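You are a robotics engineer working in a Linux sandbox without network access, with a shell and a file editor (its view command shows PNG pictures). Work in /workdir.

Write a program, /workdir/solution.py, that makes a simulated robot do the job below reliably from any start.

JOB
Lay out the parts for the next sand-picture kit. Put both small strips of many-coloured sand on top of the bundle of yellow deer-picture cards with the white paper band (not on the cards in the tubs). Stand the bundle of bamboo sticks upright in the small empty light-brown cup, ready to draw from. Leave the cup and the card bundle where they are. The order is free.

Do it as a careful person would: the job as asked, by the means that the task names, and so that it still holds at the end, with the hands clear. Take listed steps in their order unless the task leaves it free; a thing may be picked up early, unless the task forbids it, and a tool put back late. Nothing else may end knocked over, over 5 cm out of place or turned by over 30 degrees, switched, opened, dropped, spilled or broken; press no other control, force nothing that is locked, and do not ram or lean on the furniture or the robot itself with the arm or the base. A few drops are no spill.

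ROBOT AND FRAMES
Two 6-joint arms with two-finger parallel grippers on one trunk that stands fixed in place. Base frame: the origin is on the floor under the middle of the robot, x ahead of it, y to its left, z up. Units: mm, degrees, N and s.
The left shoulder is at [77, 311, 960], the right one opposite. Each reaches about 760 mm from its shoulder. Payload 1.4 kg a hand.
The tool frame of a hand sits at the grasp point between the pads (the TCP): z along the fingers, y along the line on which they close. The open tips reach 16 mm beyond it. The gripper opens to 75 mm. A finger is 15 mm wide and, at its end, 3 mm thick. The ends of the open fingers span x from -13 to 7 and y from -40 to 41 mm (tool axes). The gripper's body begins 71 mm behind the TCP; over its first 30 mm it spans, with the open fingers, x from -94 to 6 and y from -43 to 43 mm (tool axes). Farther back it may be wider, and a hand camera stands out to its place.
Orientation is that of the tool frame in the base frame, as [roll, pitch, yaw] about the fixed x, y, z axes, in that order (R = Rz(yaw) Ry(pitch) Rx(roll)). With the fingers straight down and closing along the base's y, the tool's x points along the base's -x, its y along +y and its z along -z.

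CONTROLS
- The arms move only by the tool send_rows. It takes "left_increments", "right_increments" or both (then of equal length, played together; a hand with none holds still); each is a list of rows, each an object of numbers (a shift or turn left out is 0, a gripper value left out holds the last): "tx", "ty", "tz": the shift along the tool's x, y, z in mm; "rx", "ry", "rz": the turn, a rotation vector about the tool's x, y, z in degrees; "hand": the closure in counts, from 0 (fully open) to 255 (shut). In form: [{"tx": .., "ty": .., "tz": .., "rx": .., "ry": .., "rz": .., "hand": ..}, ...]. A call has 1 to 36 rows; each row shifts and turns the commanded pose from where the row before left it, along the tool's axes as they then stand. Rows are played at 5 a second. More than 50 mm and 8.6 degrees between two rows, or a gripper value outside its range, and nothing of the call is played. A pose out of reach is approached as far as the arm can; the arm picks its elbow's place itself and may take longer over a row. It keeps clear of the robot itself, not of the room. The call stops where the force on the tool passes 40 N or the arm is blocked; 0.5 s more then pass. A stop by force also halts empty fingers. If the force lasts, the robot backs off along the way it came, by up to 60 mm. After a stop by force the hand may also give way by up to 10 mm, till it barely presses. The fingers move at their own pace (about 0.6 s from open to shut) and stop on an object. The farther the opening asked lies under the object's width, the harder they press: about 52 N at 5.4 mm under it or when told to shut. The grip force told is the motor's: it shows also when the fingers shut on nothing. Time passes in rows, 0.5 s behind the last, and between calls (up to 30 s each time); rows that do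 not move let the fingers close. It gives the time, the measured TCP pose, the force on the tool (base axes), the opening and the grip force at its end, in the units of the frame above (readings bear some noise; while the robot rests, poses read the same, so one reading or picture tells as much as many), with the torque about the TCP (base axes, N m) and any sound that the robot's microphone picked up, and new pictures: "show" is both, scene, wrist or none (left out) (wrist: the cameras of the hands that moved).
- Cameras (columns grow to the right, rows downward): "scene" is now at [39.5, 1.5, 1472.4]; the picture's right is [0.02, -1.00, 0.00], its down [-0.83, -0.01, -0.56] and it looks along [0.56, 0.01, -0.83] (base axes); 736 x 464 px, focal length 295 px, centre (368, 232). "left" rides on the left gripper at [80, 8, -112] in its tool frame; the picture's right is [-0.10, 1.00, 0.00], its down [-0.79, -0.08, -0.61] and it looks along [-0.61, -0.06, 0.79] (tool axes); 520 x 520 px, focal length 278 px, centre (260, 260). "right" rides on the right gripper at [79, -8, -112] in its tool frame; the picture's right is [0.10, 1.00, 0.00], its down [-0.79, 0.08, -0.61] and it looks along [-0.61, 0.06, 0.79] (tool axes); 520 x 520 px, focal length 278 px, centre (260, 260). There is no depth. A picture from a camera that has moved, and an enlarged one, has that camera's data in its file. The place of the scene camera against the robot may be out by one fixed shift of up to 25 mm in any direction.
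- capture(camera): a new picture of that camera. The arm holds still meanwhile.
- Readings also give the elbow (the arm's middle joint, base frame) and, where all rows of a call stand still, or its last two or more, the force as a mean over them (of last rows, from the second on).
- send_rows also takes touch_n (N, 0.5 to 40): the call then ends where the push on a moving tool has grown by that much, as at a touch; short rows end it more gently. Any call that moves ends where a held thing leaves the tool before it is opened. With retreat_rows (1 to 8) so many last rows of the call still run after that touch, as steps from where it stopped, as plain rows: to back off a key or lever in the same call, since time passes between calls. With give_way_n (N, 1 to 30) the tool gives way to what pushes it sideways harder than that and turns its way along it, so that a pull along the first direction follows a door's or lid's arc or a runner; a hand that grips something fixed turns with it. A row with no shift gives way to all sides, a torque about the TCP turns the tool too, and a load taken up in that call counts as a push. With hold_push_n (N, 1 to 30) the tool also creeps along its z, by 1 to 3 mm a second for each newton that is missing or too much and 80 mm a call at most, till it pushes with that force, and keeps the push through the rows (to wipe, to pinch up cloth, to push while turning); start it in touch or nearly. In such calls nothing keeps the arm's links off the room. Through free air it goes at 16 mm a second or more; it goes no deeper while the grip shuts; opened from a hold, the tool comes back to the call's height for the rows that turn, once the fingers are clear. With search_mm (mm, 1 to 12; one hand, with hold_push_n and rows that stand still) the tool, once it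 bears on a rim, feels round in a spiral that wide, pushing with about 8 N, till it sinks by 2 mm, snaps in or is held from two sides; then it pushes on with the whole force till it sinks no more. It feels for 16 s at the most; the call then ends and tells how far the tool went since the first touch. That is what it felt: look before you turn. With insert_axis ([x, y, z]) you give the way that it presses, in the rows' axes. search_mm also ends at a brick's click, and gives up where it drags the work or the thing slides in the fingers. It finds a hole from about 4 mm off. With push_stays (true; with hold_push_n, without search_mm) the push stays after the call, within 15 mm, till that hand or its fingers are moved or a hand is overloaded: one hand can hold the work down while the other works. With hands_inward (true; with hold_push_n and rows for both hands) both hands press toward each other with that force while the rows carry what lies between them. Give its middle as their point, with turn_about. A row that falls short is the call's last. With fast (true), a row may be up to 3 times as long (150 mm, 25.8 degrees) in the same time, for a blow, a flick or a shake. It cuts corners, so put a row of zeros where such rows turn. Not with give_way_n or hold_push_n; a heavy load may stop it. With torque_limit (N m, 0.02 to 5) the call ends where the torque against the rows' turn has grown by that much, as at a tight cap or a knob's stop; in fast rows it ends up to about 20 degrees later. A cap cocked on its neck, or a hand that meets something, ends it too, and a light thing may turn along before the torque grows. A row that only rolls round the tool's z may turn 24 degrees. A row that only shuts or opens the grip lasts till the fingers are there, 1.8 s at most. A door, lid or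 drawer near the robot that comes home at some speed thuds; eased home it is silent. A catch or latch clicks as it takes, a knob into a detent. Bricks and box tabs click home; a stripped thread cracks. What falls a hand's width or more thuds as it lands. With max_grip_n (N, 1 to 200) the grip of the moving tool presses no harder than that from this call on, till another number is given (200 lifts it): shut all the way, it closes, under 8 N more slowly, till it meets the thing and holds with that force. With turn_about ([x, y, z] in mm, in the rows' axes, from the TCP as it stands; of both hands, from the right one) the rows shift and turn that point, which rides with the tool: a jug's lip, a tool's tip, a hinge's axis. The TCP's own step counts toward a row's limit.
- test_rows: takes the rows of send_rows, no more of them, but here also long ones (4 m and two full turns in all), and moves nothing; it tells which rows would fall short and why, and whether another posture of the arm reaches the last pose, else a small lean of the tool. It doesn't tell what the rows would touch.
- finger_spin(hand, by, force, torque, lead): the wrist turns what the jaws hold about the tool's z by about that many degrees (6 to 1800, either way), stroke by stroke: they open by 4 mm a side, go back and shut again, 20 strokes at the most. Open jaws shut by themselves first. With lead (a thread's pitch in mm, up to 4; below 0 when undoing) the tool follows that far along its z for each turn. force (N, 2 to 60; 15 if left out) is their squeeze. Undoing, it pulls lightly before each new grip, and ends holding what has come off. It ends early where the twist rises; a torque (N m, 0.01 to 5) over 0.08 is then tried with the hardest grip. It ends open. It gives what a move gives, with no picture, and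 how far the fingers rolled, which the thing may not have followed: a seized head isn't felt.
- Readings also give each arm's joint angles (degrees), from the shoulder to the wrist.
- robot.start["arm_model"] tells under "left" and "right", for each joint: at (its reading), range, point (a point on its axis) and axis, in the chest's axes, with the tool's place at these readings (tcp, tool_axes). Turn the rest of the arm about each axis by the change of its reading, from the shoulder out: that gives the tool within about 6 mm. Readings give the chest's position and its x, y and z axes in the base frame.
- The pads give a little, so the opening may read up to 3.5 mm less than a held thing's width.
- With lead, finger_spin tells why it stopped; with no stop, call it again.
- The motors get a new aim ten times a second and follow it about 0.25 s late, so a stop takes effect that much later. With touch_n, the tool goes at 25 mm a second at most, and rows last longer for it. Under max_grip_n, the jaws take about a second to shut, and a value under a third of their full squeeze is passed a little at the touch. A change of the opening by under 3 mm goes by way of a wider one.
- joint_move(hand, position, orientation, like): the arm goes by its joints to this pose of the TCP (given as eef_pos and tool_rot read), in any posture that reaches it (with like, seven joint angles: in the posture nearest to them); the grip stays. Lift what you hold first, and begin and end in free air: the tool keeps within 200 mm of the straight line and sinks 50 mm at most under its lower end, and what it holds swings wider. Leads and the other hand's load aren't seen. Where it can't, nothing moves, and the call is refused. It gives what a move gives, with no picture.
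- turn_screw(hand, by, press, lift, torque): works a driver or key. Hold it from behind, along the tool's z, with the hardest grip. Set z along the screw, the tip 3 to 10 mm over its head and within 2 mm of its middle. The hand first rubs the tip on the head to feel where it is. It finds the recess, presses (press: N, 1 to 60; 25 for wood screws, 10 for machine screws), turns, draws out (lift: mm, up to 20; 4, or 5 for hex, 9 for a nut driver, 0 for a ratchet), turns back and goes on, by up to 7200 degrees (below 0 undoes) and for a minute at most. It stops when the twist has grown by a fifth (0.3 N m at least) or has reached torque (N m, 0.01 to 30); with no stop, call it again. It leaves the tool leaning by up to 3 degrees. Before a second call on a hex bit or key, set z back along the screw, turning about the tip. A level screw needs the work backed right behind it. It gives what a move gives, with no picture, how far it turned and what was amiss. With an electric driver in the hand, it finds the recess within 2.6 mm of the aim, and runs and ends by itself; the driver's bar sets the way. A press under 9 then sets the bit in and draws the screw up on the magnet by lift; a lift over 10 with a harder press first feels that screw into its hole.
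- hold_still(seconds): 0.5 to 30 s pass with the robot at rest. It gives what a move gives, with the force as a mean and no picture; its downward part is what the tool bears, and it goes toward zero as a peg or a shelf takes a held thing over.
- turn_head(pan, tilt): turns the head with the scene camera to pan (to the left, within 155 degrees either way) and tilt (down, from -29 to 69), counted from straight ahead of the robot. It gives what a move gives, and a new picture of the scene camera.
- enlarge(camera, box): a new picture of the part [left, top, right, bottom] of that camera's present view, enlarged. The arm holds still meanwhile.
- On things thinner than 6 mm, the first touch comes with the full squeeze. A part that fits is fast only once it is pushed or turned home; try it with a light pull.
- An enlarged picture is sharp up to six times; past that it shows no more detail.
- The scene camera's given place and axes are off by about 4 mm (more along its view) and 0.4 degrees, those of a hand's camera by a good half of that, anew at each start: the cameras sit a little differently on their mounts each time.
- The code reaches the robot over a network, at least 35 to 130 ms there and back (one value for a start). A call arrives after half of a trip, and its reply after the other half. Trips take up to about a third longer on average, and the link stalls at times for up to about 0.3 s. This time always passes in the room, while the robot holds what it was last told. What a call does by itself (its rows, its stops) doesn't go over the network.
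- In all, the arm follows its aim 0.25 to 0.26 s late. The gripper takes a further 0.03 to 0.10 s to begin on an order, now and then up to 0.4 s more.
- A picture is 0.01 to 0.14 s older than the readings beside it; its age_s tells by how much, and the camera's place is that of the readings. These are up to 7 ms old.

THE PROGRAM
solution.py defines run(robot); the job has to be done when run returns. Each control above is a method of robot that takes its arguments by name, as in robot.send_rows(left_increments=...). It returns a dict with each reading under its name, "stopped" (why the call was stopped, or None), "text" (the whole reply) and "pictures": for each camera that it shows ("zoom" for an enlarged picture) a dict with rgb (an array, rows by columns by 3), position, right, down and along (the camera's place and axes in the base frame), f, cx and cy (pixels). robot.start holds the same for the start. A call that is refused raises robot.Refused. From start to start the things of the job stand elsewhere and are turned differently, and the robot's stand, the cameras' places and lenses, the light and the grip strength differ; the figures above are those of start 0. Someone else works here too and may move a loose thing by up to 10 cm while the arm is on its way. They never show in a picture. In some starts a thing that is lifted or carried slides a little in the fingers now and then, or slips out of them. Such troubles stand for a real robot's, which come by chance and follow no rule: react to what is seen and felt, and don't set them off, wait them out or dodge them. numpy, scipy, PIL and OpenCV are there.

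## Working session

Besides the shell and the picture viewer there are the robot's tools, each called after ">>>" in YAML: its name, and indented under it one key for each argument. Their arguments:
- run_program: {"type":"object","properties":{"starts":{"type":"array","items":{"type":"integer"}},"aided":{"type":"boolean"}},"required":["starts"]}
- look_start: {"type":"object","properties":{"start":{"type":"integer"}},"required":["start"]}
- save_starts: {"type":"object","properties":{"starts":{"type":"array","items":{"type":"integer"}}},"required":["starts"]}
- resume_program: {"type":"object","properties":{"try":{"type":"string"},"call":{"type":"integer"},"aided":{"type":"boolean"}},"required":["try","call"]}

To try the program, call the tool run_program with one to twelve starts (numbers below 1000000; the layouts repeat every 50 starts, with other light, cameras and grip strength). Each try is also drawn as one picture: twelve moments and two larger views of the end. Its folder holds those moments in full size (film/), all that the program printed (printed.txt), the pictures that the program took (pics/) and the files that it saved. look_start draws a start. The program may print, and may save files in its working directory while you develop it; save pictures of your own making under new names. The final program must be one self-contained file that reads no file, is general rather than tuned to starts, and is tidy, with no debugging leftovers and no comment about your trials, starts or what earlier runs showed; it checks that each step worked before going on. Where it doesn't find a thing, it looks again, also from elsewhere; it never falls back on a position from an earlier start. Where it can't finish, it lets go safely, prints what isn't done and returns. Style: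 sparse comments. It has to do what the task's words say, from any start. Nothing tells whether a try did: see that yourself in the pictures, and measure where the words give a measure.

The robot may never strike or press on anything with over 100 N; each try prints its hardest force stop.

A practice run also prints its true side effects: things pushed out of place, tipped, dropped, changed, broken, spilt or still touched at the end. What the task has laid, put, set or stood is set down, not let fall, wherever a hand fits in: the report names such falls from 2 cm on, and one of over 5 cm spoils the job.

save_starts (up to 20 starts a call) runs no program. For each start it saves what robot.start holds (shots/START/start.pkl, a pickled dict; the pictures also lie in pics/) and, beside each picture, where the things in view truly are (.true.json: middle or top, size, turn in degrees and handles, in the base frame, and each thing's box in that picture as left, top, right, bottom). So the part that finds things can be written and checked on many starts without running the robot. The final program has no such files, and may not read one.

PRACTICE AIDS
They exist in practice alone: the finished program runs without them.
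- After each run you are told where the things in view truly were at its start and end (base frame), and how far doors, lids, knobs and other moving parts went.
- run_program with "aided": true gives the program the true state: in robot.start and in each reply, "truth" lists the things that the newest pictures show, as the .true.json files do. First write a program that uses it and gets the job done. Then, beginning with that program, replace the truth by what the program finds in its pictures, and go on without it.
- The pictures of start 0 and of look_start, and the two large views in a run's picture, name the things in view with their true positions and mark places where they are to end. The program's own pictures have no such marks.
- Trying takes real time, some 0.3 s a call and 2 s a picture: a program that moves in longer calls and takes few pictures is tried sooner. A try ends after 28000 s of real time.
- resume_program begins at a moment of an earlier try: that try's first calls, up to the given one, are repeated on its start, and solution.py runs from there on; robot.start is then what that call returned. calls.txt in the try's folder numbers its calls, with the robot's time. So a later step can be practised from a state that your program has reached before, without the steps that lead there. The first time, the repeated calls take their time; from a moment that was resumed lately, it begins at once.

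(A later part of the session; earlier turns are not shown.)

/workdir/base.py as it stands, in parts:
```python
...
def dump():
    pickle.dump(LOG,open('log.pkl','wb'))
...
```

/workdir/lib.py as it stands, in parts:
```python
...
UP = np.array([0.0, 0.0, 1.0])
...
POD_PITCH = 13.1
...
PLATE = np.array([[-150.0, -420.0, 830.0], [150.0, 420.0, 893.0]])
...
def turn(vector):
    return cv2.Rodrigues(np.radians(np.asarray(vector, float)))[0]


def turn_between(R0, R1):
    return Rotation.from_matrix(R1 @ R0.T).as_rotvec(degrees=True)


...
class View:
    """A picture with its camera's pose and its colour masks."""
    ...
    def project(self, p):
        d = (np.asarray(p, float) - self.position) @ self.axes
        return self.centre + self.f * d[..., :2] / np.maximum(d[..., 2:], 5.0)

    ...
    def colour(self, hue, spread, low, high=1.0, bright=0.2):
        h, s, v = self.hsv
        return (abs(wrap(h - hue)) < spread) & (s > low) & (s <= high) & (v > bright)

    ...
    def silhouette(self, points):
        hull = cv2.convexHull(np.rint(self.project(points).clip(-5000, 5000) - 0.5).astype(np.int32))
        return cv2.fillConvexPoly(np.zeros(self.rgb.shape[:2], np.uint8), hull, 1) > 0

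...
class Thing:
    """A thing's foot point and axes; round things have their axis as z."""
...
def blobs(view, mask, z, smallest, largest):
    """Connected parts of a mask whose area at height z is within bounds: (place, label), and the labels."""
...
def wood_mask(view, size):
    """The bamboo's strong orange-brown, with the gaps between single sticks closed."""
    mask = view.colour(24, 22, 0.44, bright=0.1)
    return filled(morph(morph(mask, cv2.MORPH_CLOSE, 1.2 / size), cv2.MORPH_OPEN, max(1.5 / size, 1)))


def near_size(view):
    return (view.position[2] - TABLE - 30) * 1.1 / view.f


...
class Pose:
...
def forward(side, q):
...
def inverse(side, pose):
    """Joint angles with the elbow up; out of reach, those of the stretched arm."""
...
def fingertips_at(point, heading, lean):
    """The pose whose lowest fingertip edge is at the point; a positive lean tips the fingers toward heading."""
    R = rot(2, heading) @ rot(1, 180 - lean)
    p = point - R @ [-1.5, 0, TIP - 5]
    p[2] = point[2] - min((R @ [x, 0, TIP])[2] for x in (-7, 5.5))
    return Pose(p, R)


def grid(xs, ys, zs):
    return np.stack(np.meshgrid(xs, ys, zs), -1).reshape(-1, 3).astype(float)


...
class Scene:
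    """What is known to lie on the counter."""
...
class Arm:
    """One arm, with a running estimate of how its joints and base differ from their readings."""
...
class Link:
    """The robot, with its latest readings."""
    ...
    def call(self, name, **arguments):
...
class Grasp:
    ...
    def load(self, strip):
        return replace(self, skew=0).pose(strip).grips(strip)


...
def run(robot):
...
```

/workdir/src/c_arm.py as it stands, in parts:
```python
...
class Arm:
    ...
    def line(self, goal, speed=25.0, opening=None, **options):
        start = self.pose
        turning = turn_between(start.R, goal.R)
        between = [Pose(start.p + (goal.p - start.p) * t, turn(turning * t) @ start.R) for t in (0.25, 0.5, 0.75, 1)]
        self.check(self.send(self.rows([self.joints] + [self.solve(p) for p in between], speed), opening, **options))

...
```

View /workdir/v/m.png

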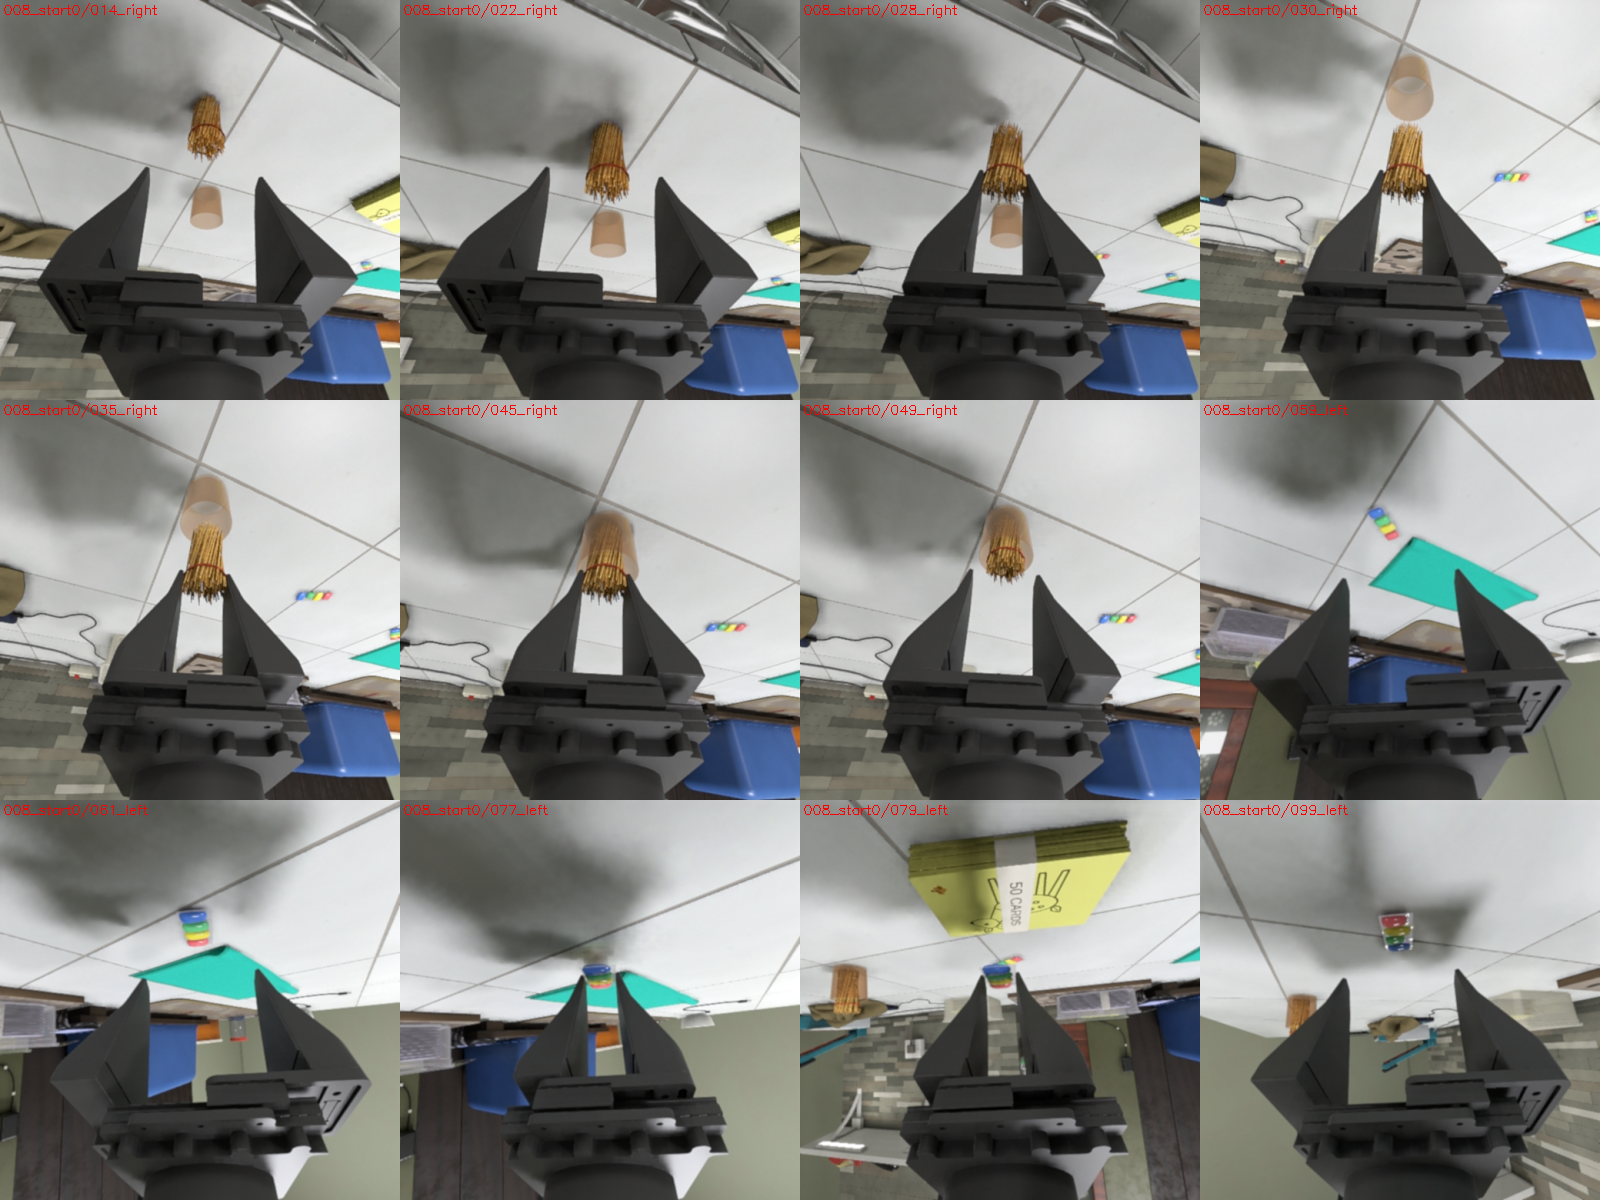

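```bash
cd /workdir; cat > dv.py <<'EOF'
import pickle,glob,json,os,numpy as np,cv2
from lib import *
np.set_printoptions(precision=1,suppress=True,linewidth=220)
def rec(run): return pickle.load(open(f'/workdir/runs/{run}/rec.pkl','rb'))
def pics(run):
    return sorted(glob.glob(f'/workdir/runs/{run}/pics/*.png'))
def rgb(f): return cv2.imread(f)[:,:,::-1].copy()
def looks(run):
    R=rec(run); fs=[f for f in pics(run) if f.endswith(('left.png','right.png')) and '/000_' not in f]
    L=[r for r in R if r[0]=='look']; out=[]
    T=lambda t: None if t is None else Thing(*t)
    for r,f in zip(L,fs):
        out.append(dict(n=r[1],side=r[2],view=View({**r[3],'rgb':rgb(f)}),pose=Pose(*r[4]),load=T(r[5]),opening=r[6],who=r[7],things=[T(t) for t in r[8]],file=f))
    return out
def scenes(run):
    R=rec(run); fs=[f for f in pics(run) if f.endswith('zoom.png')]; out=[]
    for i,r in enumerate([r for r in R if r[0]=='scene']):
        z=[rgb(f) for f in fs[4*i:4*i+4]]
        v=View({**r[2],'rgb':np.vstack([np.hstack(z[:2]),np.hstack(z[2:])])}); v.cover=v.silhouette(grid(*(PLATE + [[150, 0, 0], [12, 0, 0]]).T)); out.append(v)
    return out
def reading(r,side):
    return Pose(np.array(r[side+'_eef_pos']),Rotation.from_euler('xyz',r[side+'_tool_rot'],degrees=True).as_matrix())
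def lagdata(run,side):
    s=int(run.split('start')[1]); st=pickle.load(open(f'/workdir/shots/{s%50}/start.pkl','rb'))
    cmd=reading(st,side); out=[]
    for r in rec(run):
        if r[0]=='call' and r[2]=='send_rows' and side+'_increments' in r[3]:
            for x in r[3][side+'_increments']:
                g=lambda *k:np.array([x.get(i,0) for i in k])
                cmd=Pose(cmd.p+cmd.R@g('tx','ty','tz'),cmd.R@turn(g('rx','ry','rz')))
            out.append((r[1],inverse(side,cmd),inverse(side,reading(r[4],side)),r[4]['stopped']))
    return out
EOF
python3 - <<'EOF'
from dv import *
np.set_printoptions(precision=2,suppress=True,linewidth=220,formatter={'float':lambda x:f'{x:6.2f}'})
for side in('right','left'):
    D=lagdata('008_start0',side)
    for a,b in zip(D,D[1:]):
        print(b[0],'dcmd',b[1]-a[1],'dq',b[2]-a[2],'lag',b[1]-b[2])
print([r for r in rec('008_start0') if r[0]=='call'][20][4]['text'])
EOF
```

```text
8 dcmd [111.27  32.93 -14.05  -9.28   0.05   0.47] dq [110.98  31.32 -12.50  -9.22  -0.68   0.59] lag [ -0.44   1.16  -1.23   0.17   0.34  -0.65]
9 dcmd [  0.00   0.00   0.00   0.00   0.00   0.00] dq [  0.02   0.04  -0.02  -0.12   0.00   0.02] lag [ -0.47   1.13  -1.21   0.28   0.34  -0.67]
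10 dcmd [ -5.22  -6.52  24.82 -35.55  -3.48  -6.03] dq [ -5.18  -4.50  23.01 -34.99  -2.90  -6.25] lag [ -0.50  -0.88   0.60  -0.28  -0.24  -0.45]
11 dcmd [ -0.00  -2.01   1.75  -0.52  -0.38   0.33] dq [ -0.16  -1.89   1.43  -0.41  -0.47   0.06] lag [ -0.34  -1.00   0.91  -0.39  -0.15  -0.18]
12 dcmd [  0.00   0.00   0.00   0.00   0.00   0.00] dq [  0.00   0.01   0.01  -0.02   0.00   0.00] lag [ -0.34  -1.01   0.90  -0.37  -0.15  -0.18]
13 dcmd [ -0.03   1.43   2.45  -4.02  -0.08   0.44] dq [ -0.00   0.12   2.54  -3.98  -0.02   0.32] lag [ -0.37   0.30   0.80  -0.41  -0.21  -0.06]
14 dcmd [ -0.03   1.29  -0.09  -0.03  -0.06   0.12] dq [  0.00   1.17   0.47  -0.46   0.12   0.35] lag [ -0.39   0.41   0.24   0.02  -0.39  -0.29]
15 dcmd [ -0.02   0.97   0.39  -1.38  -0.18  -0.22] dq [ -0.28   0.76   0.29  -1.10  -0.46  -0.17] lag [ -0.14   0.63   0.34  -0.25  -0.12  -0.34]
16 dcmd [  0.25   0.95   0.82  -1.73   0.27  -0.06] dq [  0.12   1.15   0.91  -2.04   0.01  -0.26] lag [ -0.01   0.43   0.25   0.07   0.14  -0.14]
17 dcmd [  0.12   0.57   0.60  -1.13   0.26   0.20] dq [  0.02   0.86   0.13  -0.31   0.29   0.10] lag [  0.09   0.14   0.72  -0.76   0.11  -0.04]
18 dcmd [  0.10   0.53   1.10  -2.27  -0.03   0.10] dq [  0.16   0.15   1.41  -2.67   0.03   0.09] lag [  0.03   0.52   0.42  -0.35   0.05  -0.02]
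19 dcmd [  0.00   0.00   0.00   0.00   0.00   0.00] dq [ -0.04   0.00   0.03  -0.02  -0.11  -0.04] lag [  0.07   0.52   0.39  -0.34   0.16   0.02]
20 dcmd [  0.00   0.00   0.00   0.00   0.00   0.00] dq [ -0.04   0.04  -0.03  -0.01  -0.01  -0.04] lag [  0.11   0.48   0.42  -0.33   0.17   0.06]
21 dcmd [  0.00   0.00   0.00   0.00   0.00   0.00] dq [  0.00   0.01   0.01  -0.02   0.00   0.00] lag [  0.11   0.46   0.41  -0.31   0.17   0.06]
22 dcmd [  0.01  -3.40  -3.23   6.63   0.00   0.01] dq [ -0.05  -2.53  -2.19   6.12   0.03   0.01] lag [  0.17  -0.41  -0.63   0.20   0.15   0.06]
23 dcmd [  0.00   0.00   0.00   0.00   0.00   0.00] dq [ -0.00   0.01  -0.04   0.03  -0.00  -0.00] lag [  0.17  -0.42  -0.59   0.18   0.15   0.06]
24 dcmd [  3.15  26.49 -54.61  26.55   0.34   0.91] dq [  3.10  25.70 -55.66  27.11   0.24   0.83] lag [  0.22   0.37   0.46  -0.38   0.24   0.13]
25 dcmd [  0.00   0.00   0.00   0.00   0.00   0.00] dq [  0.00   0.00   0.00   0.00   0.00   0.00] lag [  0.22   0.37   0.46  -0.38   0.24   0.13]
26 dcmd [  0.05   0.84   5.64  -5.28  -0.02   0.04] dq [  0.32   0.32   6.89  -6.13   0.15   0.18] lag [ -0.04   0.89  -0.79   0.47   0.07  -0.01]
27 dcmd [ -0.25   0.47  -1.19   0.83  -0.16  -0.14] dq [ -0.21   0.19  -0.47   0.58  -0.08  -0.01] lag [ -0.09   1.17  -1.51   0.72  -0.01  -0.14]
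28 dcmd [ -0.05   0.28  -0.72   0.25  -0.08  -0.12] dq [ -0.04   0.52  -1.12   0.40  -0.03  -0.04] lag [ -0.10   0.93  -1.12   0.57  -0.06  -0.23]
29 dcmd [  0.00   0.00   0.00   0.00   0.00   0.00] dq [  0.00   0.00   0.00   0.00   0.00   0.00] lag [ -0.10   0.93  -1.12   0.57  -0.06  -0.23]
30 dcmd [ -0.21  -0.11   1.73  -1.60  -0.05  -0.08] dq [ -0.09   0.01   0.48  -0.88   0.01  -0.17] lag [ -0.22   0.82   0.14  -0.15  -0.12  -0.14]
31 dcmd [ -0.12   0.16   2.35  -2.08  -0.06   0.09] dq [  0.00   0.04   3.68  -2.72   0.07  -0.02] lag [ -0.34   0.93  -1.18   0.49  -0.25  -0.03]
32 dcmd [ -0.12   0.39  -0.24  -0.72  -0.13   0.11] dq [ -0.30   0.78  -0.82   0.05  -0.17   0.09] lag [ -0.17   0.54  -0.60  -0.28  -0.21  -0.01]
33 dcmd [  0.18  -0.07   1.59  -2.11   0.04   0.02] dq [  0.09   0.24   0.85  -2.19  -0.08   0.02] lag [ -0.08   0.24   0.14  -0.20  -0.10  -0.01]
34 dcmd [  0.08   0.05   1.70  -1.23   0.11  -0.00] dq [  0.00  -0.04   2.25  -1.61   0.04  -0.01] lag [  0.00   0.33  -0.41   0.18  -0.03   0.00]
35 dcmd [  0.08   0.48   0.35  -0.91   0.07   0.01] dq [  0.12   0.20  -0.01  -0.50   0.09   0.03] lag [ -0.04   0.61  -0.05  -0.23  -0.04  -0.02]
36 dcmd [ -0.04   0.71   1.18  -1.67  -0.01  -0.02] dq [ -0.02   0.30   1.21  -1.91  -0.03  -0.01] lag [ -0.06   1.02  -0.08   0.01  -0.02  -0.03]
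37 dcmd [ -0.02   0.86   0.77  -1.01   0.02  -0.01] dq [  0.06   0.95   0.70  -0.74  -0.02   0.03] lag [ -0.14   0.94  -0.01  -0.25   0.02  -0.07]
38 dcmd [  0.00   0.00   0.00   0.00   0.00   0.00] dq [ -0.01  -0.08   0.14  -0.15  -0.01  -0.00] lag [ -0.13   1.02  -0.14  -0.10   0.03  -0.06]
39 dcmd [  0.00   0.00   0.00   0.00   0.00   0.00] dq [ -0.09   0.11  -0.09   0.08  -0.09   0.01] lag [ -0.05   0.91  -0.06  -0.18   0.12  -0.07]
40 dcmd [  0.01  -2.43  -6.17   8.60   0.00   0.01] dq [ -0.12  -1.09  -4.55   7.64   0.03  -0.07] lag [  0.09  -0.43  -1.68   0.77   0.09   0.00]
41 dcmd [  0.00   0.00   0.00   0.00   0.00   0.00] dq [  0.05  -0.00  -0.02   0.03  -0.01  -0.05] lag [  0.04  -0.43  -1.66   0.75   0.11   0.05]
42 dcmd [-109.82 -54.89  33.42  29.66   2.18   3.47] dq [-109.46 -55.13  31.36  30.27   2.07   3.38] lag [ -0.31  -0.19   0.41   0.13   0.22   0.15]
48 dcmd [-99.50  63.19 -54.17 -13.65 -14.08 -42.67] dq [-99.22  63.13 -56.12 -12.24 -13.65 -42.70] lag [  0.05  -0.07   1.17  -0.99  -0.25  -0.14]
49 dcmd [  0.00   0.00   0.00   0.00   0.00   0.00] dq [  0.03   0.05  -0.12   0.08  -0.02  -0.07] lag [  0.01  -0.13   1.29  -1.07  -0.24  -0.07]
50 dcmd [ -5.11  17.99  -8.84  -9.93 -25.24 -21.33] dq [ -4.85  18.54 -10.80  -8.93 -25.04 -21.07] lag [ -0.25  -0.67   3.25  -2.08  -0.44  -0.34]
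51 dcmd [  0.00   0.00   0.00   0.00   0.00   0.00] dq [ -0.01  -0.19   0.38  -0.26   0.03   0.11] lag [ -0.24  -0.49   2.87  -1.81  -0.46  -0.45]
52 dcmd [  0.64   4.57  -3.80  -0.63  -0.04   0.33] dq [  0.37   4.56  -2.65  -1.69  -0.09  -0.01] lag [  0.04  -0.48   1.72  -0.75  -0.42  -0.12]
53 dcmd [  0.25   0.17  -1.03   0.81   0.04   0.31] dq [  0.29  -0.06   0.56  -0.11   0.06   0.05] lag [  0.00  -0.25   0.13   0.17  -0.44   0.14]
54 dcmd [ -0.04   0.30  -1.74   0.99  -0.02   0.25] dq [ -0.01   1.56  -4.18   2.95  -0.03   0.09] lag [ -0.03  -1.51   2.57  -1.79  -0.43   0.30]
55 dcmd [ -0.03  -1.12   2.15  -1.81   0.01   0.17] dq [ -0.04  -1.76   4.45  -2.96  -0.11  -0.02] lag [ -0.01  -0.87   0.27  -0.63  -0.31   0.48]
56 dcmd [  0.01   0.46  -1.93   0.97   0.12   0.18] dq [  0.03   0.37  -2.97   0.73  -0.03   0.58] lag [ -0.03  -0.77   1.31  -0.39  -0.16   0.08]
57 dcmd [ -0.01   0.13   0.96   0.28   0.14  -0.41] dq [  0.01   0.06   0.51   0.62   0.07  -0.06] lag [ -0.05  -0.69   1.75  -0.72  -0.08  -0.27]
58 dcmd [ -0.02   0.19   0.83  -0.84   0.08  -0.34] dq [ -0.02  -0.62   2.32  -1.53  -0.06  -0.28] lag [ -0.05   0.12   0.26  -0.03   0.06  -0.34]
59 dcmd [  0.00   1.01  -0.61  -0.39   0.14  -0.07] dq [ -0.06   0.78  -1.27   0.18   0.02   0.00] lag [  0.01   0.35   0.92  -0.60   0.18  -0.41]
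60 dcmd [  0.06   0.60   1.19  -1.47   0.12  -0.07] dq [  0.07   0.90   0.49  -0.96   0.17  -0.28] lag [ -0.00   0.05   1.63  -1.11   0.13  -0.19]
61 dcmd [  0.00   0.00   0.00   0.00   0.00   0.00] dq [ -0.11  -0.34   0.62  -0.37  -0.30  -0.04] lag [  0.11   0.38   1.00  -0.73   0.43  -0.15]
62 dcmd [  0.00   0.00   0.00   0.00   0.00   0.00] dq [  0.02   0.04  -0.05  -0.00   0.01   0.03] lag [  0.09   0.35   1.06  -0.73   0.42  -0.18]
63 dcmd [  0.02  -0.98  -4.84   5.80   0.01   0.03] dq [  0.08   0.87  -5.10   5.40   0.06   0.10] lag [  0.03  -1.50   1.32  -0.33   0.37  -0.25]
64 dcmd [  0.00   0.00   0.00   0.00   0.00   0.00] dq [ -0.05  -0.06   0.13  -0.02  -0.01  -0.07] lag [  0.08  -1.44   1.19  -0.31   0.38  -0.18]
65 dcmd [-25.16 -54.68  94.85 -63.74  24.49  45.73] dq [-24.74 -56.90  95.72 -63.76  24.93  45.57] lag [ -0.34   0.78   0.31  -0.29  -0.05  -0.03]
66 dcmd [  0.00   0.00   0.00   0.00   0.00   0.00] dq [ -0.01  -0.01   0.02  -0.00  -0.01  -0.01] lag [ -0.33   0.79   0.29  -0.29  -0.04  -0.02]
67 dcmd [ -0.55   5.31   0.66  -4.29   0.53  -0.32] dq [ -0.63   5.39   0.57  -3.91   0.34  -0.18] lag [ -0.25   0.71   0.38  -0.67   0.15  -0.16]
68 dcmd [  0.08   1.20   0.46  -2.04   0.18  -0.14] dq [ -0.02   1.35   0.43  -1.84   0.19  -0.23] lag [ -0.15   0.56   0.42  -0.86   0.15  -0.07]
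69 dcmd [  0.10   1.02   0.31  -1.64  -0.00   0.09] dq [  0.03   0.85   0.11  -1.40   0.02   0.06] lag [ -0.09   0.73   0.61  -1.10   0.12  -0.03]
70 dcmd [  0.00   0.00   0.00   0.00   0.00   0.00] dq [ -0.00  -0.01   0.42  -0.82  -0.06  -0.05] lag [ -0.08   0.74   0.20  -0.27   0.18   0.02]
71 dcmd [  0.01  -4.97  -1.53   6.50   0.01   0.01] dq [  0.07  -3.59  -0.76   5.51   0.12   0.14] lag [ -0.14  -0.64  -0.57   0.72   0.07  -0.12]
72 dcmd [  0.00   0.00   0.00   0.00   0.00   0.00] dq [ -0.04   0.01  -0.01   0.01  -0.02  -0.03] lag [ -0.10  -0.65  -0.56   0.70   0.09  -0.09]
73 dcmd [129.23 -34.08 -23.32  85.57  13.84  18.26] dq [128.90 -34.79 -23.07  86.00  13.51  17.62] lag [  0.22   0.06  -0.80   0.27   0.42   0.55]
79 dcmd [-109.33  66.68 -55.54 -18.83  22.75  44.51] dq [-108.89  67.31 -58.30 -17.21  22.85  45.00] lag [ -0.23  -0.57   1.96  -1.35   0.32   0.06]
80 dcmd [  0.00   0.00   0.00   0.00   0.00   0.00] dq [ -0.01  -0.14   0.22  -0.16   0.07  -0.04] lag [ -0.22  -0.43   1.74  -1.19   0.25   0.09]
81 dcmd [ -3.34   9.95   1.30 -21.16   6.29  -7.29] dq [ -3.43   9.37   1.47 -21.12   6.11  -6.88] lag [ -0.13   0.15   1.57  -1.23   0.43  -0.32]
82 dcmd [  0.00   0.00   0.00   0.00   0.00   0.00] dq [ -0.08   0.31  -0.21   0.07   0.05  -0.15] lag [ -0.05  -0.16   1.78  -1.30   0.38  -0.18]
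clock: 29.8
left_eef_pos: [41.2, 516.6, 1032.8]
left_tool_rot: [179.8, 9.7, -85.4]
left_ft_force: [0.6, 0.8, -1.2]
left_mean force: [0.49, 0.78, -0.77]
left_wrist_torque: [0.03, 0.03, 0.0]
left_opening: 74.8
left_grip_force: 0.1
left_joint angles: [-94.8, -9.9, 0.0, 100.6, 79.6, 90.1, -0.1]
left_elbow: [62.3, 273.7, 1220.0]
right_eef_pos: [406.3, -223.2, 828.5]
right_tool_rot: [177.8, 18.8, -163.7]
right_ft_force: [-1.3, -0.7, 0.7]
right_mean force: [-0.55, -0.41, 1.2]
right_wrist_torque: [-0.01, 0.03, -0.02]
right_opening: 29.0
right_grip_force: 19.6
right_joint angles: [11.3, 19.7, 0.0, 117.4, 24.4, 86.2, -4.8]
right_elbow: [165.4, -279.2, 1210.0]
right joints allow a turn about the tool's z of: [130.0, -120.0]
chest position: [-0.0, 0.0, 960.0]
chest axes: [[1.0, 0.0, 0.0], [0.0, 1.0, 0.0], [0.0, 0.0, 1.0]]
head pan, tilt: [-0.1, 61.9]
```

```bash
cd /workdir; cat > e5.py <<'EOF'


import pickle
def run(robot):
    link=Link(robot); arm=Arm(link,'left',Scene()); rng=np.random.default_rng(1); out=[]
    for point,lean in (([400,280,870],0),([640,300,870],35)):
        goal=fingertips_at(np.array(point,float),0,lean)
        for n in (1,3,6):
            link.call('joint_move',hand='left',position=goal.p.tolist(),orientation=Rotation.from_matrix(goal.R).as_euler('xyz',degrees=True).tolist())
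            q0=inverse('left',goal); q=q0.copy()
            for k in range(24):
                q1=q0+rng.uniform(-1,1,6)*[1.2,2,2,2,1.5,1.5]
                t=np.linspace(0,1,n+1); 
                poses=[forward('left',q+(q1-q)*a) for a in t]
                rows=[dict(zip(("tx","ty","tz","rx","ry","rz"),map(float,[*((b.p-a.p)@a.R),*(turn_between(a.R,b.R)@a.R)]))) for a,b in zip(poses,poses[1:])]
                before=arm.joints
                r=link.call('send_rows',left_increments=rows)
                out.append((lean,n,q,q1,before,arm.joints,r['left_joint angles'],r['left_ft_force'],r['left_wrist_torque'],r['stopped'])); q=q1
    pickle.dump(out,open('out.pkl','wb'))
EOF
cat lib.py e5.py > solution.py
```

```text
(no output)
```

>>> run_program:
  starts: [0,3]

```text
start 0: the program ran to its end; ended at 196 s after 150 calls; force stops 0; side effects: none; picture: runs/009_start0/film.png
truly, at the start (base frame, mm): sand strip middle [635.0, 292.0, 763.0], turned -120.0 degrees; card bundle middle [438.0, 96.0, 770.0], turned -102.0 degrees; sand strip middle [612.0, 49.0, 763.0], turned -66.0 degrees; stick bundle middle [409.0, -224.0, 792.0], turned 177.0 degrees; stick cup top [535.0, -171.0, 764.0], turned -93.0 degrees; stick cup middle [535.0, -171.0, 784.0], turned -93.0 degrees
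truly, at the end (base frame, mm): sand strip middle [635.0, 292.0, 763.0], turned -120.0 degrees; card bundle middle [438.0, 96.0, 770.0], turned -102.0 degrees; sand strip middle [612.0, 49.0, 763.0], turned -66.0 degrees; stick bundle middle [409.0, -224.0, 792.0], turned 177.0 degrees; stick cup top [535.0, -171.0, 764.0], turned -93.0 degrees; green mat middle [698.0, 486.0, 761.0]; stick cup middle [535.0, -171.0, 784.0], turned -93.0 degrees; top clear bag middle [1011.0, 308.0, 837.0]; clear bag middle [1027.0, 273.0, 829.0]; clear bag middle [1027.0, 273.0, 829.0]; clear bag middle [1016.0, 201.0, 830.0]; pack of clear bags middle [1027.0, 223.0, 826.0], turned -87.0 degrees; pack of clear bags middle [1027.0, 223.0, 821.0], turned -87.0 degrees; pack of clear bags middle [1027.0, 223.0, 816.0], turned -87.0 degrees; pack of clear bags middle [1027.0, 223.0, 811.0], turned -87.0 degrees; pack of clear bags middle [1027.0, 223.0, 806.0], turned -87.0 degrees

start 3: the program ran to its end; ended at 188 s after 150 calls; force stops 0; side effects: none; picture: runs/009_start3/film.png
truly, at the start (base frame, mm): sand strip middle [489.0, 190.0, 763.0], turned -90.0 degrees; card bundle middle [419.0, 42.0, 770.0], turned 78.0 degrees; sand strip middle [598.0, 109.0, 763.0], turned 13.0 degrees; stick bundle middle [445.0, -250.0, 792.0], turned 174.0 degrees; stick cup top [485.0, -140.0, 764.0], turned -175.0 degrees; stick cup middle [485.0, -140.0, 784.0], turned -175.0 degrees; small usb plug middle [496.0, 727.0, 763.0], turned -30.0 degrees; top stock drawer middle [540.0, -170.0, 614.0], slid to 0.0 (shut 0.0, open 475.0); green mat middle [648.0, 436.0, 761.0]
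truly, at the end (base frame, mm): sand strip middle [489.0, 190.0, 763.0], turned -90.0 degrees; card bundle middle [419.0, 42.0, 770.0], turned 78.0 degrees; sand strip middle [598.0, 109.0, 763.0], turned 13.0 degrees; stick bundle middle [445.0, -250.0, 792.0], turned 174.0 degrees; stick cup top [485.0, -140.0, 764.0], turned -175.0 degrees; green mat middle [648.0, 436.0, 761.0]; stick cup middle [485.0, -140.0, 784.0], turned -175.0 degrees; top clear bag middle [961.0, 258.0, 837.0]; clear bag middle [977.0, 223.0, 829.0]; clear bag middle [977.0, 223.0, 829.0]; clear bag middle [966.0, 151.0, 830.0]; pack of clear bags middle [977.0, 173.0, 826.0], turned -87.0 degrees; pack of clear bags middle [977.0, 173.0, 821.0], turned -87.0 degrees; pack of clear bags middle [977.0, 173.0, 816.0], turned -87.0 degrees; pack of clear bags middle [977.0, 173.0, 811.0], turned -87.0 degrees; pack of clear bags middle [977.0, 173.0, 806.0], turned -87.0 degrees
truly, parts that move: top stock drawer slides from 0 (shut) to 475 (open) mm: 0 at the start, 0 to 0 on the way, 0 at the end
```

```bash
cd /workdir; python3 - <<'EOF'
from dv import *
import matplotlib; matplotlib.use('Agg'); import matplotlib.pyplot as plt
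fig,ax=plt.subplots(4,6,figsize=(20,12))
for si,s in enumerate((0,3)):
    O=pickle.load(open(f'runs/009_start{s}/out.pkl','rb'))
    for li,lean in enumerate((0,35)):
        for n,c in((1,'r'),(3,'g'),(6,'b')):
            D=[o for o in O if o[0]==lean and o[1]==n]
            x=np.array([o[3]-o[4] for o in D]); y=np.array([o[5]-o[4] for o in D])
            for j in range(6):
                a=ax[2*si+li,j]; a.plot(x[:,j],x[:,j]-y[:,j],c+'.'); a.grid(True); a.set_title(f's{s} lean{lean} J{j+1}: lag vs (cmd - q before)')
plt.tight_layout(); plt.savefig('v/m.png',dpi=80)
EOF
```

```text
Traceback (most recent call last):
  File "<stdin>", line 2, in <module>
ModuleNotFoundError: No module named 'matplotlib'
```

View /workdir/v/m.png

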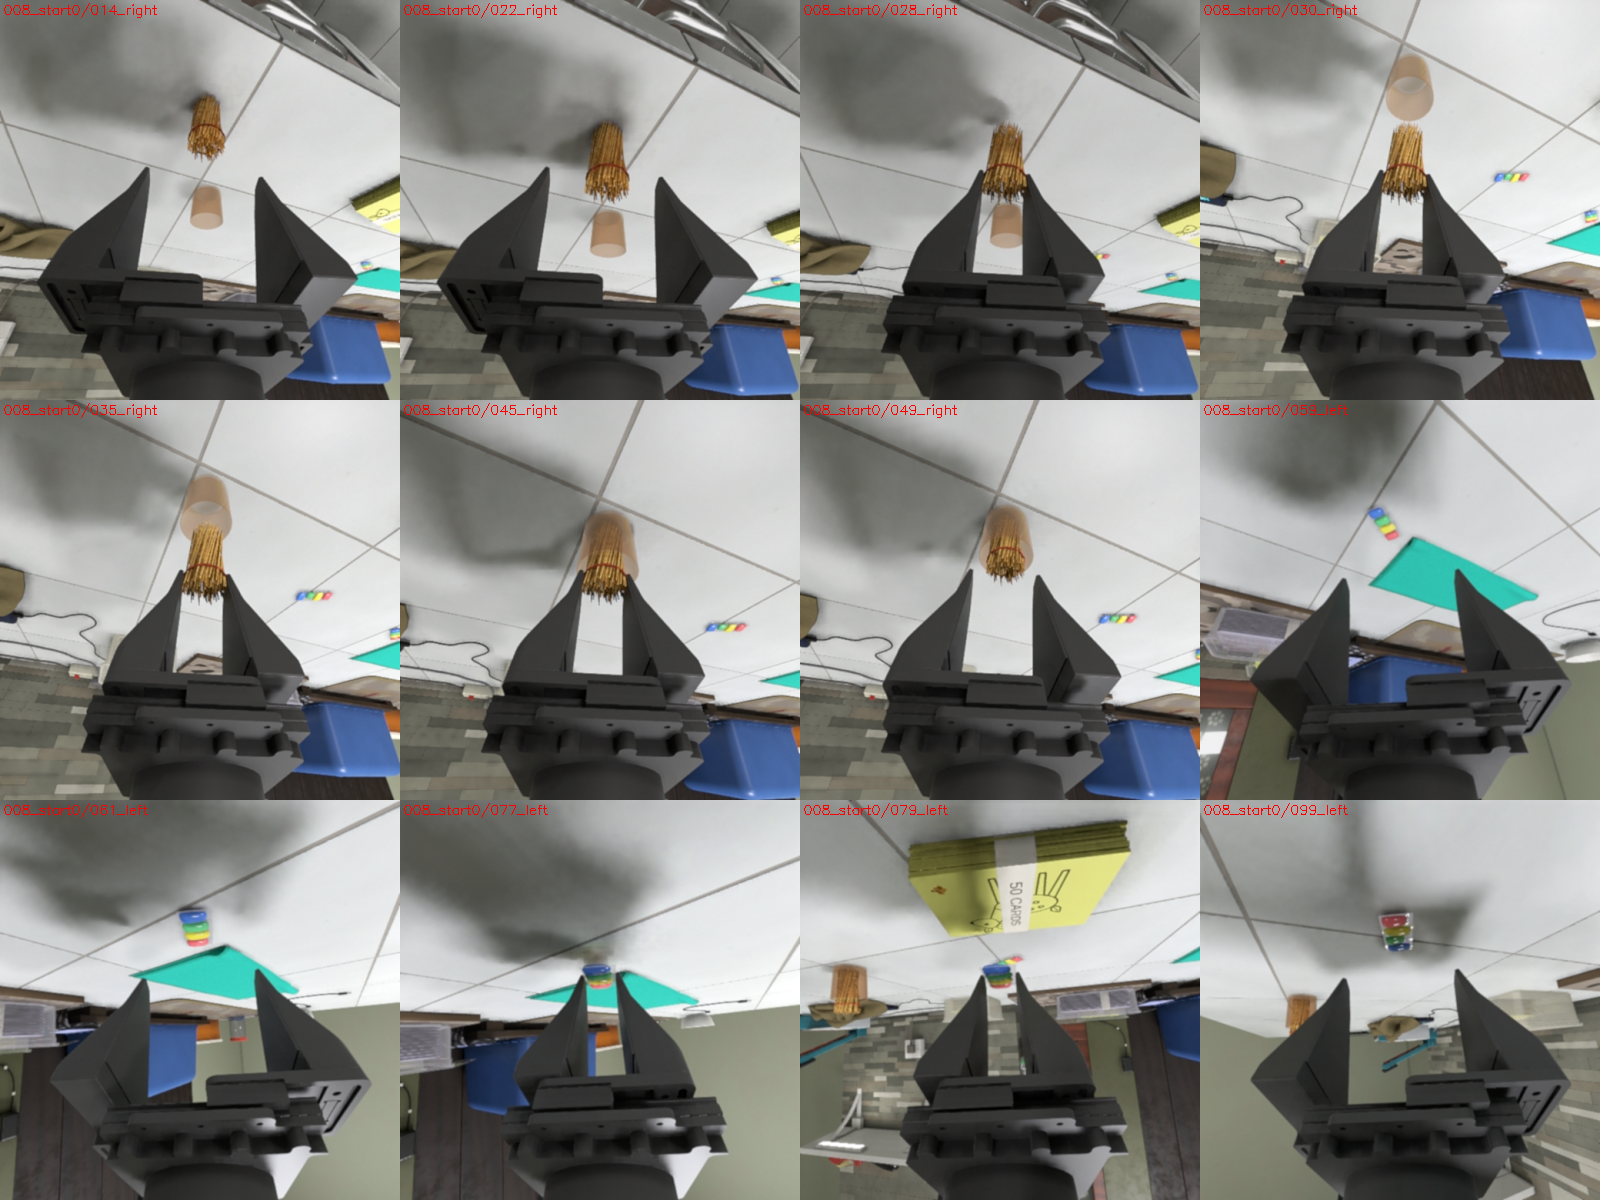

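```bash
cd /workdir; cat > plot.py <<'EOF'
import numpy as np,cv2
def panel(series,xr,yr,title,W=260,H=220):
    im=np.full((H,W,3),255,np.uint8)
    X=lambda x:int((x-xr[0])/(xr[1]-xr[0])*W); Y=lambda y:int(H-(y-yr[0])/(yr[1]-yr[0])*H)
    for g in range(int(xr[0]),int(xr[1])+1): cv2.line(im,(X(g),0),(X(g),H),(150,)*3 if g==0 else (225,)*3)
    for g in range(int(yr[0]),int(yr[1])+1): cv2.line(im,(0,Y(g)),(W,Y(g)),(150,)*3 if g==0 else (225,)*3)
    for x,y,c in series:
        for a,b in zip(x,y): cv2.circle(im,(X(a),Y(b)),2,c,-1)
    cv2.putText(im,title,(3,12),0,0.4,(0,0,0)); cv2.rectangle(im,(0,0),(W-1,H-1),(0,0,0)); return im
EOF
python3 - <<'EOF'
from dv import *
from plot import panel
rows=[]
for s in(0,3):
    O=pickle.load(open(f'runs/009_start{s}/out.pkl','rb'))
    for lean in(0,35):
        row=[]
        for j in range(6):
            S=[]
            for n,c in((1,(0,0,255)),(3,(0,180,0)),(6,(255,0,0))):
                D=[o for o in O if o[0]==lean and o[1]==n]
                S.append(([o[3][j]-o[4][j] for o in D],[o[3][j]-o[5][j] for o in D],c))
            row.append(panel(S,(-4,4),(-2,2),f's{s} lean{lean} J{j+1} lag vs demand'))
        rows.append(np.hstack(row))
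cv2.imwrite('v/m.png',np.vstack(rows))
EOF
```

```text
(no output)
```

View /workdir/v/m.png

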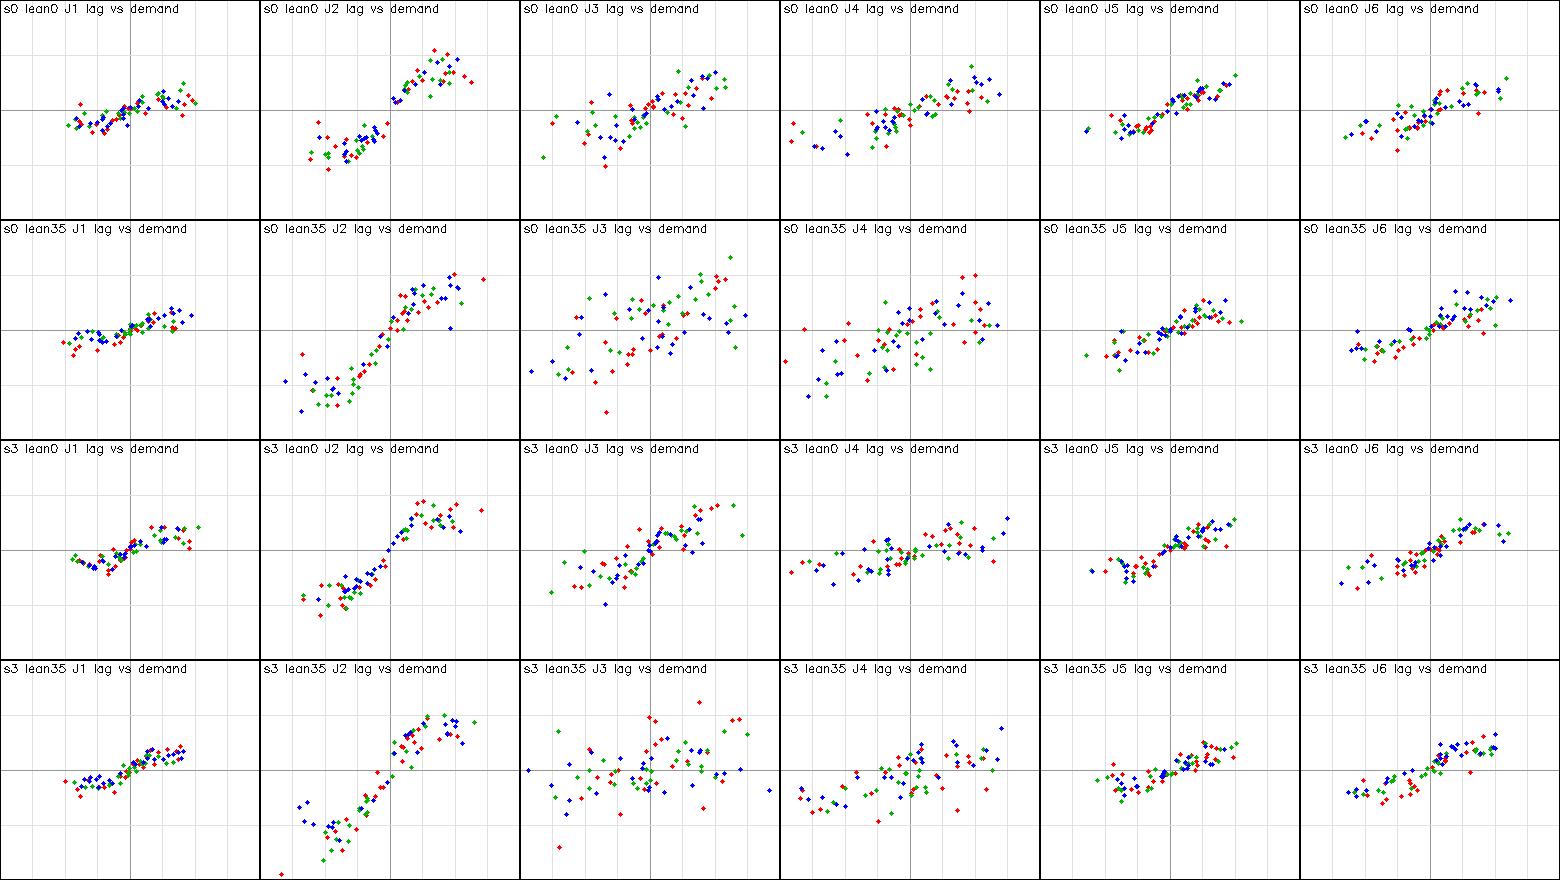

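```bash
cd /workdir; python3 - <<'EOF'
from dv import *
np.set_printoptions(precision=2,suppress=True,linewidth=220)
for s in(0,3):
    O=pickle.load(open(f'runs/009_start{s}/out.pkl','rb'))
    for lean in(0,35):
        D=[o for o in O if o[0]==lean]
        J=np.array([o[6] for o in D]); Q=np.array([o[5] for o in D])
        Jq=np.c_[-J[:,0],J[:,1],J[:,3],J[:,4],90-J[:,5],J[:,6]]
        print(s,lean,Q[0],J[0])
        for sg in(1,):
            print('  diff std',[ round(min((Q[:,j]-Jq[:,j]).std(),(Q[:,j]+Jq[:,j]).std()),2) for j in range(6)])
        # fit play model
        dem=np.array([o[3]-o[4] for o in D]); lag=np.array([o[3]-o[5] for o in D]); res=np.zeros_like(lag); W=[]
        for j in range(6):
            r=least_squares(lambda x: x[2]+x[0]*np.tanh((dem[:,j]-x[2])/x[1])-lag[:,j],[0.5,0.7,0]); res[:,j]=r.fun; W.append(r.x)
        print('  w',np.array(W).T.tolist().__repr__()[:0],np.array(W)[:,0],'scale',np.array(W)[:,1],'bias',np.array(W)[:,2],'res',res.std(0))
        E=np.array([forward('left',o[5]+r).p-forward('left',o[5]).p for o,r in zip(D,res)])
        A=np.array([turn_between(forward('left',o[5]+r).R,forward('left',o[5]).R) for o,r in zip(D,res)])
        for n in(1,3,6):
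            m=np.array([o[1]==n for o in D]); print('   n',n,'cart res',E[m].std(0),'rot',A[m].std(0))
        print('  autocorr',[round(np.corrcoef(E[1:,k],E[:-1,k])[0,1],2) for k in range(3)])
        print(np.corrcoef(res.T)[1:4,1:4])
EOF
```

```text
0 0 [-3.09 28.41 91.48 62.12 -0.2  -2.88] [ 3.  28.4  0.  91.5 62.1 90.2  2.9]
  diff std [np.float64(0.04), np.float64(0.05), np.float64(0.05), np.float64(0.05), np.float64(0.04), np.float64(0.04)]
  w  [0.21 0.73 0.43 0.48 0.37 0.34] scale [0.51 0.72 1.17 1.59 0.75 0.71] bias [-0.02 -0.03 -0.02 -0.07  0.01 -0.02] res [0.11 0.17 0.25 0.18 0.11 0.16]
   n 1 cart res [1.07 0.85 1.09] rot [0.1  0.25 0.12]
   n 3 cart res [1.   0.62 0.7 ] rot [0.11 0.23 0.12]
   n 6 cart res [1.02 0.55 0.84] rot [0.11 0.19 0.11]
  autocorr [np.float64(-0.01), np.float64(0.22), np.float64(0.21)]
[[ 1.   -0.53  0.4 ]
 [-0.53  1.   -0.55]
 [ 0.4  -0.55  1.  ]]
0 35 [-0.03 49.32 61.14 35.83  0.88 -0.78] [ 0.  49.3  0.  61.1 35.8 89.1  0.8]
  diff std [np.float64(0.03), np.float64(0.05), np.float64(0.09), np.float64(0.07), np.float64(0.05), np.float64(0.04)]
  w  [0.2  0.9  0.67 0.46 0.36 0.38] scale [0.58 0.83 2.59 1.53 0.86 0.93] bias [-0.01 -0.22  0.08 -0.13 -0.03  0.02] res [0.1  0.2  0.45 0.36 0.14 0.15]
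   n 1 cart res [1.05 1.04 1.81] rot [0.14 0.27 0.13]
   n 3 cart res [1.13 0.85 1.87] rot [0.11 0.29 0.14]
   n 6 cart res [1.17 0.58 1.29] rot [0.13 0.25 0.12]
  autocorr [np.float64(-0.12), np.float64(0.19), np.float64(-0.1)]
[[ 1.   -0.71  0.55]
 [-0.71  1.   -0.77]
 [ 0.55 -0.77  1.  ]]
3 0 [-2.95 28.19 91.69 61.84 -0.32 -2.75] [ 3.  28.2  0.  91.7 61.9 90.3  2.8]
  diff std [np.float64(0.04), np.float64(0.04), np.float64(0.05), np.float64(0.05), np.float64(0.04), np.float64(0.05)]
  w  [0.25 0.73 0.52 0.25 0.36 0.4 ] scale [0.44 0.74 1.03 1.26 0.66 0.87] bias [ 0.01 -0.11 -0.01 -0.06 -0.02 -0.02] res [0.1  0.14 0.21 0.19 0.12 0.12]
   n 1 cart res [0.93 0.64 0.83] rot [0.14 0.21 0.12]
   n 3 cart res [0.87 0.51 0.61] rot [0.12 0.21 0.12]
   n 6 cart res [0.74 0.48 0.71] rot [0.09 0.17 0.13]
  autocorr [np.float64(0.05), np.float64(0.08), np.float64(-0.15)]
[[ 1.   -0.6   0.41]
 [-0.6   1.   -0.59]
 [ 0.41 -0.59  1.  ]]
3 35 [-0.16 49.71 60.62 35.86  0.89 -0.46] [ 0.2 49.7  0.  60.6 35.9 89.1  0.5]
  diff std [np.float64(0.03), np.float64(0.05), np.float64(0.09), np.float64(0.08), np.float64(0.05), np.float64(0.04)]
  w  [0.27 0.99 0.21 0.51 0.3  0.37] scale [0.52 0.9  0.18 2.78 0.8  0.67] bias [-0.   -0.2   0.02 -0.13 -0.    0.02] res [0.08 0.22 0.41 0.28 0.13 0.13]
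   n 1 cart res [1.77 0.97 2.52] rot [0.13 0.4  0.13]
   n 3 cart res [1.04 0.76 2.36] rot [0.09 0.35 0.13]
   n 6 cart res [1.23 0.61 2.06] rot [0.1  0.34 0.1 ]
  autocorr [np.float64(0.04), np.float64(0.1), np.float64(-0.26)]
[[ 1.   -0.51  0.6 ]
 [-0.51  1.   -0.63]
 [ 0.6  -0.63  1.  ]]
```

```bash
cd /workdir; python3 - <<'EOF'
from dv import *
L=looks('008_start0'); l=L[-1]; v=l['view']; print(l['file'])
h,s,val=v.hsv
st=[t for t in l['things'] if t.kind=='strip' and t.foot[2]<770][0]
for k in(-1.5,-0.5,0.5,1.5):
    u=v.project(st.foot+st.axes[:,0]*k*POD_PITCH+4*UP).astype(int); print(u,v.rgb[u[1],u[0]],h[u[1],u[0]],s[u[1],u[0]],val[u[1],u[0]])
ims=[]
u=v.project(st.foot).astype(int); sl=np.s_[u[1]-45:u[1]+45,u[0]-45:u[0]+45]
ims.append(v.rgb[sl][:,:,::-1])
for hue,spread in((354, 16), (132, 24), (218, 18)):
    m=v.colour(hue,spread,0.27); ims.append(np.dstack([m[sl]*255]*3).astype(np.uint8))
    print([p for p,_ in blobs(v,m,772,25,450)[0]], [p for p,_ in blobs(v,m,772,5,4500)[0]])
cv2.imwrite('v/m.png',cv2.resize(np.hstack(ims),None,fx=4,fy=4,interpolation=cv2.INTER_NEAREST))
EOF
```

```text
/workdir/runs/008_start0/pics/099_left.png
[251 158] [134  60  63] 357.0208 0.5458328 0.8318909
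[254 171] [111 102  36] 52.09229 0.6771544 0.6846633
[256 182] [68 95 69] 122.35889 0.25087398 0.63590944
[258 191] [51 64 92] 222.0471 0.416248 0.5886708
[array([586.3,  99.8, 772. ])] [array([586.3,  99.8, 772. ])]
[] [array([592.8,  75.8, 772. ]), array([599.1,  78.7, 772. ])]
[array([599.7,  65.9, 772. ])] [array([599.7,  65.9, 772. ]), array([607.2,  70.4, 772. ])]
```

View /workdir/v/m.png

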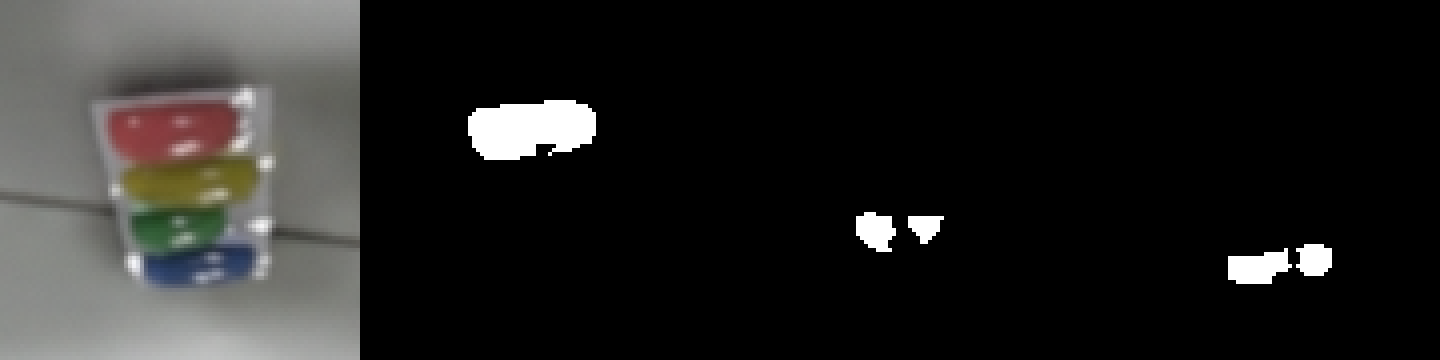

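```bash
cd /workdir; python3 - <<'EOF'
from dv import *
S=scenes('008_start0'); ims=[]
for v in S:
    u=v.project(np.array([524,-151,790.])).astype(int); sl=np.s_[u[1]-50:u[1]+50,u[0]-50:u[0]+50]
    size=near_size(v); w=wood_mask(v,size); b=v.colour(27, 13, 0.115, 0.5, 0.3)
    ims.append(np.vstack([v.rgb[sl][:,:,::-1],(np.dstack([b[sl]*255,b[sl]*0,w[sl]*255])).astype(np.uint8)]))
cv2.imwrite('v/m.png',cv2.resize(np.hstack(ims),None,fx=4,fy=4,interpolation=cv2.INTER_NEAREST))
EOF
```

```text
(no output)
```

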